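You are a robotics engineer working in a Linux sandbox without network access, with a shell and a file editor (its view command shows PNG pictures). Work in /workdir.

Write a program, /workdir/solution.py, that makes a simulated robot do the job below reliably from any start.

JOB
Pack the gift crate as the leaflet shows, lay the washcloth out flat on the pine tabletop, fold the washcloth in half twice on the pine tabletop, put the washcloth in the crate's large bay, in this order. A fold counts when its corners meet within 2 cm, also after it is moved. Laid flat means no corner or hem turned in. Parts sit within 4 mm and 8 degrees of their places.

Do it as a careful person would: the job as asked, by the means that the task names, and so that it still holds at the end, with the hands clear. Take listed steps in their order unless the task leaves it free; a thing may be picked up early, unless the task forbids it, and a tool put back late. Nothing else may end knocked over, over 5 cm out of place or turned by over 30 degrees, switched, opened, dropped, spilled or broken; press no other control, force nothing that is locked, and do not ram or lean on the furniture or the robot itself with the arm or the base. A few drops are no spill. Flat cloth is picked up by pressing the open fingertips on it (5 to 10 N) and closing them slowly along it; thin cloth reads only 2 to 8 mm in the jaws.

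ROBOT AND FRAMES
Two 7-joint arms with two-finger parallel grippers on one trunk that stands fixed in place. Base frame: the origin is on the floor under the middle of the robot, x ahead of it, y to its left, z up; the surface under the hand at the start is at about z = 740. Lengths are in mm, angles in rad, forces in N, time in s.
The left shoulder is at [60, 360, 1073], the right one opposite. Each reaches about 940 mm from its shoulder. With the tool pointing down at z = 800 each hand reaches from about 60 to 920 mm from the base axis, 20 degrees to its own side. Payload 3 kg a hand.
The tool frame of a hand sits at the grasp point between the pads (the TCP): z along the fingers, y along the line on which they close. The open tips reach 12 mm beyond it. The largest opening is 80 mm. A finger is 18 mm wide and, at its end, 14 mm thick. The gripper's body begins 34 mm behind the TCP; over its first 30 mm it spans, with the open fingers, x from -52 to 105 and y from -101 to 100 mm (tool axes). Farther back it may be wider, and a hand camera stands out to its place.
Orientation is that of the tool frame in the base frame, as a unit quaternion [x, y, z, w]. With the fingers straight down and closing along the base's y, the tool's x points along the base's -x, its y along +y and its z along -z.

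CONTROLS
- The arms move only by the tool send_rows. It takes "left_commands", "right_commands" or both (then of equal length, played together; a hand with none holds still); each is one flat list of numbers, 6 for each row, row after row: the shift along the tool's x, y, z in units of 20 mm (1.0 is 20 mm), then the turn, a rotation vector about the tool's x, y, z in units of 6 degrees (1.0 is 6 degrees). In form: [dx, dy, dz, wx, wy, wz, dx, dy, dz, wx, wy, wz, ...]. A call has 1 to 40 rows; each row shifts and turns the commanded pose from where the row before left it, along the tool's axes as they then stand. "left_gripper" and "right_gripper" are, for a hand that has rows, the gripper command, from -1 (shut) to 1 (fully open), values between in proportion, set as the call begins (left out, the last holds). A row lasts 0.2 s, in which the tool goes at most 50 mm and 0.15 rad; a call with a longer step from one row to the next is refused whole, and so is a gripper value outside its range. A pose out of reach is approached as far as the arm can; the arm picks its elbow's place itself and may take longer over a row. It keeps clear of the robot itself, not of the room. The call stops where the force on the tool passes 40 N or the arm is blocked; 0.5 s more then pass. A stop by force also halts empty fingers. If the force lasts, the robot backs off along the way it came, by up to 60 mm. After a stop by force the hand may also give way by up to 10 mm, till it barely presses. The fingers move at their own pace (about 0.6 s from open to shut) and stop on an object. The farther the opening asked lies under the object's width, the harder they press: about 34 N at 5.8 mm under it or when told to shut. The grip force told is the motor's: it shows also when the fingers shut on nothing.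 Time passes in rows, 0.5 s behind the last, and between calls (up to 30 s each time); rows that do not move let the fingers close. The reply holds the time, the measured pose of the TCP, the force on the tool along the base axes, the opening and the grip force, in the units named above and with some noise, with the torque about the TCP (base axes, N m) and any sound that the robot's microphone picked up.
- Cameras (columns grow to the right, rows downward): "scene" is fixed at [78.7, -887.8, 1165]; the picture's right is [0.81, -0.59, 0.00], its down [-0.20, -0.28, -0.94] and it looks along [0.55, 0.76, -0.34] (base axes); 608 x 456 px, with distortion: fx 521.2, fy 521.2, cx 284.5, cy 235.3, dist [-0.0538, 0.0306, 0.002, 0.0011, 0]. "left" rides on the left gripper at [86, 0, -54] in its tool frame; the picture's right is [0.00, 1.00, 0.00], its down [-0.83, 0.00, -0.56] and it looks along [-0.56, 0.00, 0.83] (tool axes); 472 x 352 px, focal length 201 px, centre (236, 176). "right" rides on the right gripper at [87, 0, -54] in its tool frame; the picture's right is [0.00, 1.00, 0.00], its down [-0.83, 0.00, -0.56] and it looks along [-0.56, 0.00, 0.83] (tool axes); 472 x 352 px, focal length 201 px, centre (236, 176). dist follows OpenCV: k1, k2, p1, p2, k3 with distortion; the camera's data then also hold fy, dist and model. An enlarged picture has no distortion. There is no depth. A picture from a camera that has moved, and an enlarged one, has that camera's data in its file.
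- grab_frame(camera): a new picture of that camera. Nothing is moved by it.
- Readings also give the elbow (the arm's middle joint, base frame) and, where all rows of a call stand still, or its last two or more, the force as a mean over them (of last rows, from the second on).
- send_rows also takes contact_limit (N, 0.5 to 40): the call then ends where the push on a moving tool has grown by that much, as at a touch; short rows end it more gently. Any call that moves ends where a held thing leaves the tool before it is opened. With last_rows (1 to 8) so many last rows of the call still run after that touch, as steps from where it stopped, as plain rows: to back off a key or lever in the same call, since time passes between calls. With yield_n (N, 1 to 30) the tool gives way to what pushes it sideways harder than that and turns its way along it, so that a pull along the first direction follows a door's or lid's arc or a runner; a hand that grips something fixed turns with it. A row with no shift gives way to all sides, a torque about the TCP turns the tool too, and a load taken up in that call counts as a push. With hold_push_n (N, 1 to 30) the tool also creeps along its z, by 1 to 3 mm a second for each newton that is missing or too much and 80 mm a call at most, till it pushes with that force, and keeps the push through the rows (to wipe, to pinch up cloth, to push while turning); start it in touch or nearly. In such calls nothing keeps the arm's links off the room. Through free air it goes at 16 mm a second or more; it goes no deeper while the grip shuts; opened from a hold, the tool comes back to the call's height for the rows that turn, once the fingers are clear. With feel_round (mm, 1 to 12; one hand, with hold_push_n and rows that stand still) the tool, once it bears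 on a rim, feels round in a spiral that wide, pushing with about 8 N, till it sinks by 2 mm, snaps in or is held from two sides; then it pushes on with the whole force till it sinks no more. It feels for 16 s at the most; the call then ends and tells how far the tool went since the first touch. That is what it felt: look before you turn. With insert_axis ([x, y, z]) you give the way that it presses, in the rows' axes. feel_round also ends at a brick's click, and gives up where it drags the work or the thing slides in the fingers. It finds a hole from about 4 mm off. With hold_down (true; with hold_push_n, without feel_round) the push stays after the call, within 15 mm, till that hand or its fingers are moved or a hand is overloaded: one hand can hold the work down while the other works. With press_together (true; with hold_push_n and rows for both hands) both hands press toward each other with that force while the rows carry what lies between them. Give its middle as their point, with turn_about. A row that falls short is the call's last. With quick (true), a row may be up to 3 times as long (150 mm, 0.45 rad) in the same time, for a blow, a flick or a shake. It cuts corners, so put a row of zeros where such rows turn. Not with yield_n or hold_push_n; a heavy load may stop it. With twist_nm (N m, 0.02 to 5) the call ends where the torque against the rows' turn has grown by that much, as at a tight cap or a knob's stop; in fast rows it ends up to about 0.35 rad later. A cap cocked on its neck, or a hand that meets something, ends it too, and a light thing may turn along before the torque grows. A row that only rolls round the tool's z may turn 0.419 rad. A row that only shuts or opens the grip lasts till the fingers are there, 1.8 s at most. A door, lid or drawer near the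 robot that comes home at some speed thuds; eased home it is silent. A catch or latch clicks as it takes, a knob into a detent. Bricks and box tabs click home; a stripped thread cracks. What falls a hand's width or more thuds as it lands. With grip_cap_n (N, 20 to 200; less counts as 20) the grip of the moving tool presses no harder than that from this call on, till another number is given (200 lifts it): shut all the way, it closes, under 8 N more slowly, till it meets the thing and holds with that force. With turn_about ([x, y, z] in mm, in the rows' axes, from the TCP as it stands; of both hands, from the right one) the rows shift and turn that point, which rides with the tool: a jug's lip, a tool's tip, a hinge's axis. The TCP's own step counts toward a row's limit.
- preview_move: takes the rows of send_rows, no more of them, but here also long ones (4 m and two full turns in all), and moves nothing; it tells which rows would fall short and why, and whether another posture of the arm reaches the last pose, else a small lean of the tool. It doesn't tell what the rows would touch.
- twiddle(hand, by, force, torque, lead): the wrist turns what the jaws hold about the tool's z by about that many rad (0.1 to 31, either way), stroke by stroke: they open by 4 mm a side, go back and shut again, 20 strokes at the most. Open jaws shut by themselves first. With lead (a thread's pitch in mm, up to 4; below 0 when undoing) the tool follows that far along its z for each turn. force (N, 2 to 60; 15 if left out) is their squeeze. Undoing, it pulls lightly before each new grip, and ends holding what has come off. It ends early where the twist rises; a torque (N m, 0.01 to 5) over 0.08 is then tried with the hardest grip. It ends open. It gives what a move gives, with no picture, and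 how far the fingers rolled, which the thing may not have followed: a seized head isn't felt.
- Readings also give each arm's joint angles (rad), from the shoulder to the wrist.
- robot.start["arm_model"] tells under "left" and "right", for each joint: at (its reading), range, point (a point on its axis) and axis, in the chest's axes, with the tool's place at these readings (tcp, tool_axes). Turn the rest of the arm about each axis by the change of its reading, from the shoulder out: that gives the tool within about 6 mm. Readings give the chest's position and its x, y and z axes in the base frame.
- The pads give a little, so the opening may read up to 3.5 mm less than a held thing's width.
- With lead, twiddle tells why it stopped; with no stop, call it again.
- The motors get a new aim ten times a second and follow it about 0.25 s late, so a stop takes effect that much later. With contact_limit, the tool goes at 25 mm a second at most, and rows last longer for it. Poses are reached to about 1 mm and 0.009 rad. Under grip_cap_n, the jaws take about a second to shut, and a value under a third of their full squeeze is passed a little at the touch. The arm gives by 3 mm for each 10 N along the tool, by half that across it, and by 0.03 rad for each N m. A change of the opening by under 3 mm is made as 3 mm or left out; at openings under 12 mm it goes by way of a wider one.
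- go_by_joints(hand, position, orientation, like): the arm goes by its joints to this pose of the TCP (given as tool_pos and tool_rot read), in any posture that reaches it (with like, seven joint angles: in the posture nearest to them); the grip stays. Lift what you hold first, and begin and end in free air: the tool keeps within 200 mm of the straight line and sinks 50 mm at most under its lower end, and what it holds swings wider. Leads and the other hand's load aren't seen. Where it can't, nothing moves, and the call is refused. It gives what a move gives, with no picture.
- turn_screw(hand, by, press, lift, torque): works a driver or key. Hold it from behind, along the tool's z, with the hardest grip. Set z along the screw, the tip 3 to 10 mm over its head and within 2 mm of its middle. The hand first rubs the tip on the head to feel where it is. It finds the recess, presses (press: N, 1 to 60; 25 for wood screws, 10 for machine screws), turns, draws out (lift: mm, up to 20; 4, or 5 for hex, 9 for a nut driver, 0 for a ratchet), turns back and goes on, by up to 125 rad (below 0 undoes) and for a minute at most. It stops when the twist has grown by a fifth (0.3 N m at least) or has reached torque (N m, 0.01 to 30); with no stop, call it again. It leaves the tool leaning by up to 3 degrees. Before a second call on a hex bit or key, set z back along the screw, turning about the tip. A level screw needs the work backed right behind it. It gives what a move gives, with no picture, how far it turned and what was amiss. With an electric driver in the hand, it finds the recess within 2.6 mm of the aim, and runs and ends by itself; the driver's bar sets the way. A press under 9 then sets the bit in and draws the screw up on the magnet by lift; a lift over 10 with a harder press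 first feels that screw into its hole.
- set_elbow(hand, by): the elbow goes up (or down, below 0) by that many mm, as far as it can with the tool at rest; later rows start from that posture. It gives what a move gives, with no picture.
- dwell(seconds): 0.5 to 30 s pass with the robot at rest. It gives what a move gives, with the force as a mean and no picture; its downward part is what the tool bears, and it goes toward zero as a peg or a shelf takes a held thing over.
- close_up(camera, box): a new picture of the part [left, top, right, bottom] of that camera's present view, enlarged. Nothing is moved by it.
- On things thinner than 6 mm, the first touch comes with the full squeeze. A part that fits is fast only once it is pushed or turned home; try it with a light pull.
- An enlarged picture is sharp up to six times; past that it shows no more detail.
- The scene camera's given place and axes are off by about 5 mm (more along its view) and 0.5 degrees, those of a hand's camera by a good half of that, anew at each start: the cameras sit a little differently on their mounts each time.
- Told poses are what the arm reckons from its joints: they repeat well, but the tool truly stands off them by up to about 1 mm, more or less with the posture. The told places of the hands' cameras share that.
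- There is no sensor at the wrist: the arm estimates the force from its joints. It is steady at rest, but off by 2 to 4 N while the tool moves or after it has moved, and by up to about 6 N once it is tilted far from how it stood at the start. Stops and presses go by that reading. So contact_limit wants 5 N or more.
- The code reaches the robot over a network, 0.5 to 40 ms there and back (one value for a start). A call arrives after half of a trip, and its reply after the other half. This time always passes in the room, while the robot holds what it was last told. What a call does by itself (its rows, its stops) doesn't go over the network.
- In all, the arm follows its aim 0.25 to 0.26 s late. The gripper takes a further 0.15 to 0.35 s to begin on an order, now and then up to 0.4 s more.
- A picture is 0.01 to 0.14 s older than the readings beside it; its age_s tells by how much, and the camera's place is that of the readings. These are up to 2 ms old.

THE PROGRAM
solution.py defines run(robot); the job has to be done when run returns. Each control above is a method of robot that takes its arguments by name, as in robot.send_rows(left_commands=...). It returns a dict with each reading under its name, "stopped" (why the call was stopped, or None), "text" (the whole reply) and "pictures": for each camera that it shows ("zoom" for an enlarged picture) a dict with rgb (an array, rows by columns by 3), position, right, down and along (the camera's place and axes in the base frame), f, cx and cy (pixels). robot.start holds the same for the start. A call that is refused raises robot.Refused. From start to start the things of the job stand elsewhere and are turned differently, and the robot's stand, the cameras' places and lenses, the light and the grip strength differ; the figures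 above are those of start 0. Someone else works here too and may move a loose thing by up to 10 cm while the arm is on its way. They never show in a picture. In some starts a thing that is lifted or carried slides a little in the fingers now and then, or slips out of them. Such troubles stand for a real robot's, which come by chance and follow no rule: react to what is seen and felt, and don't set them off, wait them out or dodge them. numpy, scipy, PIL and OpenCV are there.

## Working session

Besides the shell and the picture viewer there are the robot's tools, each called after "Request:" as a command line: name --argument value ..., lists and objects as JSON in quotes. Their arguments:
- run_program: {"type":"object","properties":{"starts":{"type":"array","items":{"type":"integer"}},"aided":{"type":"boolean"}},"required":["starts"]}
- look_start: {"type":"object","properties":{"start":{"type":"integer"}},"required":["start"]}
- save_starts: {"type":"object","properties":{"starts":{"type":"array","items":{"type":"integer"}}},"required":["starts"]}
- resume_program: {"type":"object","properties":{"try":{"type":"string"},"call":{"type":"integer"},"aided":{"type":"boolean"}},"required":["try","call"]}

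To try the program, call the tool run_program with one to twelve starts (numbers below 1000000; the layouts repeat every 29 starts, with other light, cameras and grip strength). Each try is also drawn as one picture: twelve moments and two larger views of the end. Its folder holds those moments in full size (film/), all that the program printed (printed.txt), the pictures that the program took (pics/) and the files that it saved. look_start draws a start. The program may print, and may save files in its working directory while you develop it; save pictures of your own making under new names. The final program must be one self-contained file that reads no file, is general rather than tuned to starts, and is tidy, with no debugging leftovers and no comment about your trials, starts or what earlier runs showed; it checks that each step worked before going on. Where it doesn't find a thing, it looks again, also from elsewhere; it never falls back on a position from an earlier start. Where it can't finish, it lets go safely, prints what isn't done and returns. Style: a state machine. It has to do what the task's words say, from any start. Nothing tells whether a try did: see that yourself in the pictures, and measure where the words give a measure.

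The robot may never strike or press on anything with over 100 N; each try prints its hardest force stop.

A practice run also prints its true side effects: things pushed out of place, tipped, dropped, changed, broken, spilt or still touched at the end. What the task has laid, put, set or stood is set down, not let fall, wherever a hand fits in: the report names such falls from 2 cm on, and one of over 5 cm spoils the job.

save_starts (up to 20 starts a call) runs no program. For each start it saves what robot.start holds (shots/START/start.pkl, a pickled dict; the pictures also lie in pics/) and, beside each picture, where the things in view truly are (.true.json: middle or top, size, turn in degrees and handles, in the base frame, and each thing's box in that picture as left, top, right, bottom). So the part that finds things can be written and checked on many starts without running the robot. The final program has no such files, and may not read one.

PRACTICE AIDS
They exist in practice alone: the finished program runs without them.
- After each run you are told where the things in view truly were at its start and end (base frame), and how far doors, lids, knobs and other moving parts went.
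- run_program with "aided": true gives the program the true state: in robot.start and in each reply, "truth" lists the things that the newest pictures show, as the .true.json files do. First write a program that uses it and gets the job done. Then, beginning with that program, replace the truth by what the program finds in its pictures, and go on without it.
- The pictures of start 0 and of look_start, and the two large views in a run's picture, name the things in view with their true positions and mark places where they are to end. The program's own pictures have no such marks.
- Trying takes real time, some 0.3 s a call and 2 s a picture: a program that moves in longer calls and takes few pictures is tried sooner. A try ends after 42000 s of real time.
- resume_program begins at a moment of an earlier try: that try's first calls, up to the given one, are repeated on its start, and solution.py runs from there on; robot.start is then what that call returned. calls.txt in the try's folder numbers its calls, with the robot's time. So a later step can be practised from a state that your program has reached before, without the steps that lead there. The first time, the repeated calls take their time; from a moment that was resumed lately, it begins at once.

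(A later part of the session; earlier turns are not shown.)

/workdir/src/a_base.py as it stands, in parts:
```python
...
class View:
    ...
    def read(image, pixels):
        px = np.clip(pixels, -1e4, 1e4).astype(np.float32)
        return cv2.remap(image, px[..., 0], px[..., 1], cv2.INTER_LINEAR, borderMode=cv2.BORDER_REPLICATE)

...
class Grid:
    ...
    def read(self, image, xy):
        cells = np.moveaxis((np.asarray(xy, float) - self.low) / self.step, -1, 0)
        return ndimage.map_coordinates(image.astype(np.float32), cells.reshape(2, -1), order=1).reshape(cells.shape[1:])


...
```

View /workdir/tmp/a.png

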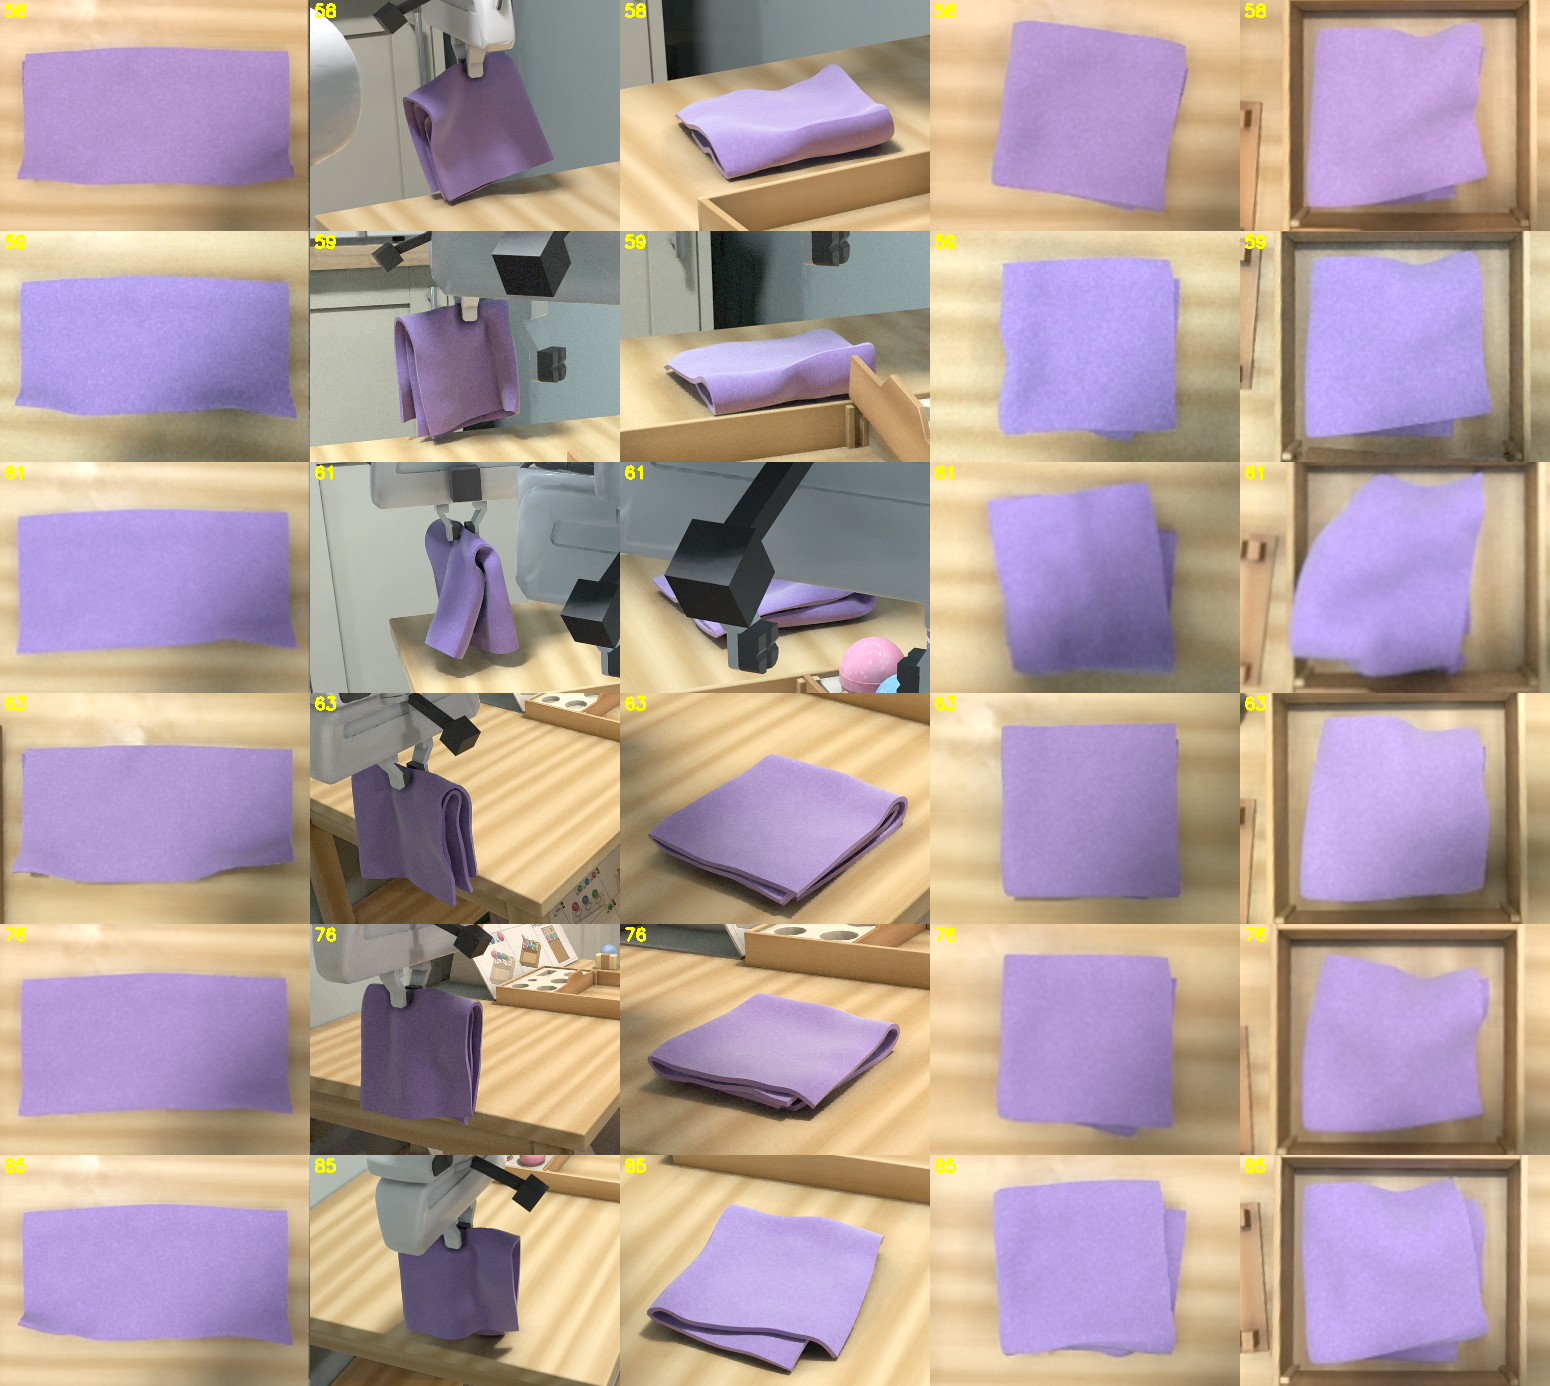

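```bash
cd /workdir && python3 - <<'E'
import re,numpy as np
for s in (58,59,60,61,63,73,75,76,77,85):
    L=open(f'runs/013_start{s}/printed.txt').read().split('\n')
    j=[i for i,l in enumerate(L) if l.startswith('FOLD2')][0]
    i=[i for i,l in enumerate(L[:j]) if l.startswith('PINCH')][-1]
    C=lambda l: np.array(eval(re.search(r'\[\[.*\]\]',l).group(0)))
    k=[k for k,l in enumerate(L[:i]) if l.startswith('SURVEY')][-1]; c0=C(L[k])
    r=sorted(np.argsort(c0[:,1])[:2],key=lambda i:-c0[i,2]); l=sorted(np.argsort(c0[:,1])[2:],key=lambda i:c0[i,2]); o=r+l
    out=[]
    for a,b in zip(L[i:j],L[i+1:j]):
        if b.strip().startswith('cloth') and ' L[' in a:
            p=np.array(eval(re.search(r'\] (\[.*?\])',a).group(1))); y=np.radians(float(re.search(r' y(-?[\d.]+)',a).group(1)))
            R=np.array([[np.cos(y),np.sin(y),0],[-np.sin(y),np.cos(y),0],[0,0,1]])
            out.append(str(np.int32((C(b)[o]-p)@R.T).tolist()).replace(' ',''))
    print(s,[l for l in L if l.startswith('VAR')][0][8:28],*out[:2])
E
grep -h "passed its limit" runs/*/printed.txt | grep hold_push | cut -c1-75,150-200; grep -hE "\[1\].*hold_push" runs/01[23]*/printed.txt runs/00[789]*/printed.txt | grep -oE ",75[0-9]\.[0-9]\]" | cut -c2-4 | sort | uniq -c
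```

```text
58  (70, 0, 'y'), (28,  [[-48,-31,-153],[-42,-20,-158],[-46,-10,-158],[-57,2,-151]] [[-60,108,-34],[-35,136,-34],[-39,146,-31],[-60,143,-31]]
59  (70, 20, 'y'), (24, [[-57,-24,-146],[-50,-13,-154],[-67,-5,-152],[-83,7,-135]] [[-62,113,-34],[-53,131,-34],[-66,142,-32],[-82,132,-33]]
60  (85, 20, 'x'), (24, [[-49,-30,-141],[-51,-17,-152],[-56,0,-153],[-70,15,-139]] [[-45,-136,-16],[-44,-146,-21],[-47,-139,-29],[-66,-113,-32]]
61  (70, 0, 'x'), (28,  [[-59,-28,-151],[-56,-16,-155],[-62,1,-156],[-84,2,-139]] [[-56,-144,-23],[-58,-139,-28],[-64,-128,-33],[-92,-101,-33]]
63  (85, 0, 'edge'), (3 [[-53,-24,-140],[-58,-10,-150],[-57,15,-151],[-72,29,-134]] [[-56,111,-34],[-55,125,-30],[-57,130,-25],[-69,125,-18]]
73  (70, 20, 'edge'), ( [[-68,-22,-140],[-66,-11,-150],[-69,7,-152],[-76,32,-126]] [[-66,122,-32],[-64,133,-27],[-73,135,-21],[-94,107,-24]]
75  (85, 20, 'y'), (28, [[-40,-23,-148],[-25,-19,-159],[-1,-34,-159],[-66,22,-140]] [[-50,112,-32],[-13,158,-32],[13,172,-32],[-67,134,-32]]
76  (70, 0, 'edge'), (2 [[-62,-17,-148],[-57,-12,-154],[-65,0,-154],[-79,6,-136]] [[-61,117,-34],[-53,127,-30],[-64,131,-24],[-81,123,-27]]
77  (70, 20, 'edge'), ( [[-54,-25,-147],[-57,-10,-155],[-69,4,-153],[-82,13,-137]] [[-53,130,-33],[-50,139,-29],[-61,143,-22],[-78,133,-24]]
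85  (85, 0, 'y'), (28,  [[-42,-29,-140],[-25,-31,-158],[-34,-14,-158],[-61,-2,-135]] [[-59,93,-33],[-40,129,-33],[-50,137,-32],[-73,111,-33]]
  #13 t29.4 R[1] [433.4,67.8,752.7] y26.7 l[-0.1,-0.0] F[-0.9,1.4,-1.3] g23 passed its limit at 40 N (the readings are from af
  #27 t63.1 L[31] [570.2,231.6,755.7] y-0.9 l[-0.1,-0.5] F[-0.1,0.3,1.2] g7 passed its limit at 40 N (the readings are from af
  #129 t239.5 L[1] [482.9,421.1,752.2] y-43.9 l[0.0,0.0] F[-1.0,1.2,1.0] g2 passed its limit at 89 N (the readings are from af
  #127 t223.0 L[1] [493.6,284.3,752.3] y-53.1 l[-0.1,0.1] F[0.6,1.4,0.3] g9passed its limit at 40 N (the readings are from aft
      1 751
     23 752
      2 753
      5 754
     92 755
     75 756
      5 757
     10 758
     14 759
```

```bash
cd /workdir
grep -B4 -A3 "TROUBLE the right" runs/013_start58/printed.txt | grep -v FIT | cut -c1-250 | head -30; echo; for s in 59 60 75 70; do echo == $s; awk '/^PLAN divider/{n++; b=""} {b=b"\n"$0} /^DEPTH divider/{print b; exit}' runs/013_start$s/printed.txt | grep -E "FIT|~|R\[" | cut -c1-110; done
```

```text
  #40 t59.2 R[1] [638.4,-341.5,773.6] y34.6 l[-16.4,-11.6] F[-0.3,-1.3,0.9] g23.9 grip_cap_n=30
  #41 close_up {'camera': 'right', 'box': [186, 168, 288, 337]}
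  #42 t60.3 R[2] [638.0,-341.6,796.2] y34.6 l[-16.4,-11.6] F[-0.1,-1.1,-0.5] g23.9 
  #43 t61.0 R[14] [638.2,-341.1,801.8] y34.6 l[-16.3,-11.5] F[0.6,-0.4,-1.1] g0.0  STOP stopped in row 1 (right hand): the held thing left the tool; the commanded pose is now the measured one TXT stopped in row 1 (right hand): the held thing left the
TROUBLE the right hand was stopped on its way: stopped in row 1 (right hand): the held thing left the tool; the commanded pose is now the measured one
  #44 t61.9 R[2] [638.2,-341.6,889.2] y34.6 l[-16.4,-11.5] F[-0.9,-0.3,0.3] g0.0 
  #45 t64.3 R[9] [599.8,-274.9,1030.0] y84.3 l[-1.5,-15.1] F[0.3,-1.4,0.1] g79.7 
  #46 close_up {'camera': 'right', 'box': [105, 0, 448, 215]}
--
  #54 t74.2 R[3] [636.9,-341.5,795.9] y35.0 l[-16.3,-11.5] F[-0.3,-2.3,-1.8] g23.9 
        ~ guest soap [637, -341, 782] y-145 t0
  #55 t76.0 R[14] [602.1,-277.9,836.3] y26.5 l[-17.2,-8.7] F[-1.2,-0.4,0.1] g0.0  STOP stopped in row 5 (right hand): the held thing left the tool; the commanded pose is now the measured one TXT stopped in row 5 (right hand): the held thing left the 
        ~ guest soap [594, -312, 760] y-120 t0
TROUBLE the right hand was stopped on its way: stopped in row 5 (right hand): the held thing left the tool; the commanded pose is now the measured one
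  #56 t77.0 R[2] [601.8,-278.1,889.9] y26.6 l[-17.2,-8.7] F[0.3,0.2,-0.3] g0.0 
  #57 t79.6 R[10] [599.9,-276.4,1029.4] y84.0 l[-1.6,-14.7] F[-0.2,-0.3,0.7] g80.0 
  #58 close_up {'camera': 'right', 'box': [104, 0, 449, 216]}
--
  #124 t171.9 R[3] [537.6,-324.6,792.8] y194.9 l[9.7,2.4] F[-0.8,1.0,-1.7] g47.1 
        ~ gift ball [538, -324, 787] y0 t0
  #125 t173.2 R[12] [549.7,-286.0,853.1] y194.8 l[9.9,2.3] F[0.1,-2.7,-1.5] g6.2  STOP stopped in row 4 (right hand): the held thing left the tool; the commanded pose is now the measured one TXT stopped in row 4 (right hand): the held thing left the 
        ~ gift ball [503, -279, 763] y54 t117
TROUBLE the right hand was stopped on its way: stopped in row 4 (right hand): the held thing left the tool; the commanded pose is now the measured one
  #126 t174.6 R[1] [550.1,-285.5,852.9] y194.9 l[9.7,2.4] F[0.7,-2.5,-0.8] g55.5 
        ~ gift ball [503, -278, 762] y52 t114
  #127 t175.3 R[1] [550.1,-286.2,889.9] y194.8 l[9.9,2.4] F[-0.2,-1.8,-1.1] g55.5 

== 59
  #30 t48.5 R[15] [380.8,-349.8,930.7] y175.5 l[6.0,-1.0] F[1.0,0.7,-0.4] g79.7 
  #32 t51.5 R[4] [417.2,-279.0,828.9] y175.8 l[0.0,0.2] F[0.3,-0.2,-0.6] g21.1 
  #34 t53.8 R[9] [417.2,-279.7,791.1] y175.8 l[0.1,0.2] F[0.2,-0.7,0.2] g21.1 contact_limit=7
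  #35 t55.9 R[1] [417.2,-279.7,791.1] y175.8 l[0.1,0.2] F[0.3,-0.6,0.2] g4.8 grip_cap_n=30
        ~ crate divider [414, -279, 771] y-4 t0
        ~ divider rest [414, -279, 749] y-94 t0
  #37 t57.1 R[3] [417.4,-280.2,813.3] y175.8 l[0.1,0.2] F[1.4,0.7,-0.1] g4.9 
        ~ crate divider [415, -280, 793] y-4 t0
  #38 t60.6 R[14] [537.7,-124.5,842.2] y90.2 l[0.2,-0.2] F[0.3,0.0,-0.1] g4.9 
        ~ crate divider [538, -122, 822] y-90 t0
        ~ leaflet [772, -60, 531] y-90 t0
  #41 t61.6 R[1] [538.0,-123.8,838.8] y90.2 l[-0.2,-0.0] F[0.1,0.2,0.3] g4.9 
        ~ crate divider [538, -121, 819] y-90 t0
  #42 t63.6 R[18] [538.5,-124.2,823.9] y90.2 l[-0.2,-0.0] F[0.6,-0.4,-0.3] g4.9 contact_limit=7 STOP stopped i
        ~ crate divider [539, -121, 804] y-90 t2
== 60
  #21 t33.5 R[15] [691.1,-243.7,927.8] y1.7 l[-11.8,-0.3] F[-0.1,0.6,-0.9] g79.9 
  #23 t36.6 R[4] [642.5,-169.4,829.0] y0.2 l[-0.2,-0.0] F[0.4,-1.2,-1.1] g20.9 
  #25 t39.0 R[9] [643.5,-169.6,791.7] y0.2 l[-0.3,-0.0] F[-0.8,-0.3,-0.6] g20.9 contact_limit=7
  #26 t40.5 R[1] [643.6,-169.5,791.8] y0.2 l[-0.2,-0.0] F[-1.0,-0.2,-0.8] g4.3 grip_cap_n=30
        ~ crate divider [647, -170, 771] y0 t0
  #28 t41.6 R[3] [643.2,-169.4,813.6] y0.2 l[-0.3,-0.0] F[-1.5,-1.1,-1.8] g4.3 
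        ~ crate divider [646, -170, 793] y0 t0
  #29 t45.1 R[14] [686.8,-24.3,843.0] y89.9 l[0.2,-0.0] F[-0.8,-0.3,-1.3] g4.3 
        ~ crate divider [687, -21, 822] y90 t0
  #32 t45.9 R[1] [687.0,-24.4,839.1] y89.8 l[0.2,-0.0] F[-0.7,0.0,-1.3] g4.3 
        ~ crate divider [687, -21, 818] y90 t0
  #33 t48.3 R[18] [687.9,-24.2,819.9] y89.8 l[0.1,0.2] F[-1.7,-0.3,-1.9] g4.3 contact_limit=7 STOP stopped in 
        ~ crate divider [688, -20, 799] y90 t5
== 75
  #21 t32.9 R[16] [703.3,-209.3,927.3] y3.8 l[-11.9,-0.6] F[0.5,0.4,-0.5] g80.0 
  #23 t36.1 R[4] [653.7,-139.0,829.1] y4.8 l[-0.3,-0.1] F[0.8,0.1,-0.8] g20.8 
  #25 t38.4 R[9] [654.1,-138.9,790.7] y4.5 l[-0.1,-0.0] F[0.8,0.3,1.4] g20.8 contact_limit=7
  #26 t39.5 R[1] [654.1,-138.8,790.7] y4.5 l[0.0,0.0] F[0.7,0.2,1.0] g4.8 grip_cap_n=30
        ~ crate divider [648, -140, 771] y4 t0
        ~ divider rest [648, -140, 749] y-85 t0
  #28 t40.4 R[2] [653.6,-139.0,812.7] y4.5 l[0.0,0.0] F[0.4,0.8,-2.0] g5.1 
        ~ crate divider [648, -140, 793] y4 t0
  #29 t43.9 R[14] [687.5,25.9,841.7] y89.7 l[0.4,0.1] F[0.6,-0.1,0.5] g5.1 
        ~ crate divider [688, 19, 822] y90 t0
  #32 t44.8 R[1] [687.2,24.7,837.6] y90.1 l[-0.1,-0.2] F[0.7,0.9,-0.4] g5.1 
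        ~ crate divider [687, 18, 818] y90 t0
  #33 t48.0 R[18] [687.7,25.3,807.3] y90.2 l[0.1,-0.6] F[0.2,0.7,2.0] g5.1 contact_limit=7 STOP stopped in row
        ~ crate divider [688, 15, 790] y90 t11
== 70
  #21 t32.3 R[12] [524.1,-297.6,928.1] y179.0 l[11.9,0.0] F[2.3,1.1,-1.4] g80.1 
  #23 t35.4 R[4] [569.3,-223.3,829.1] y178.7 l[-0.0,-0.3] F[0.2,1.6,-1.3] g21.1 
  #25 t37.7 R[9] [568.9,-223.6,791.2] y178.6 l[0.1,-0.2] F[1.4,1.4,-0.7] g21.1 contact_limit=7
        ~ leaflet [822, -10, 531] y-90 t0
  #26 t38.8 R[1] [568.8,-223.6,791.2] y178.7 l[0.1,-0.2] F[1.4,1.5,-0.8] g4.8 grip_cap_n=30
        ~ crate divider [568, -224, 771] y-1 t0
        ~ divider rest [568, -223, 749] y-91 t0
  #28 t40.0 R[3] [569.1,-224.0,813.4] y178.6 l[-0.0,-0.3] F[1.0,1.8,-1.6] g5.1 
        ~ crate divider [568, -224, 793] y-1 t0
  #29 t43.4 R[14] [588.7,-73.4,842.6] y90.3 l[0.2,0.2] F[0.1,2.0,-0.9] g5.1 
        ~ crate divider [588, -73, 823] y-90 t0
  #32 t44.2 R[1] [588.1,-74.2,838.8] y90.3 l[0.2,0.2] F[-0.1,1.7,0.7] g5.1 
        ~ crate divider [588, -74, 818] y-90 t0
  #33 t46.6 R[18] [588.3,-74.4,818.0] y89.8 l[-0.1,0.4] F[1.1,1.3,-1.6] g5.1 contact_limit=7 STOP stopped in r
        ~ crate divider [588, -73, 798] y-90 t4
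        ~ pine gift crate [556, -72, 760] y-90 t0
```

```bash
cd /workdir && ls && wc -l src/*.py dev/*.py
```

```text
dev
mont.py
pics
runs
shots
show.py
solution.py
src
start0
tmp
tr.py
   291 src/a_base.py
   188 src/b_see.py
   327 src/c_things.py
    81 src/d_plan.py
   123 src/e_scene.py
   134 src/f_pack.py
    38 dev/base0.py
    16 dev/fake.py
    17 dev/g1.py
    17 dev/g2.py
    24 dev/g3.py
    31 dev/g4.py
    32 dev/g5.py
    27 dev/g6.py
    10 dev/g7.py
    20 dev/g8.py
    11 dev/g9.py
    17 dev/geo.py
    47 dev/trace.py
    18 dev/util.py
    77 dev/x1.py
    32 dev/x2.py
    30 dev/x3.py
    61 dev/x4.py
    32 dev/x5.py
    24 dev/x6.py
   147 dev/x7.py
   148 dev/x8.py
    60 dev/xlib.py
  2080 total
```

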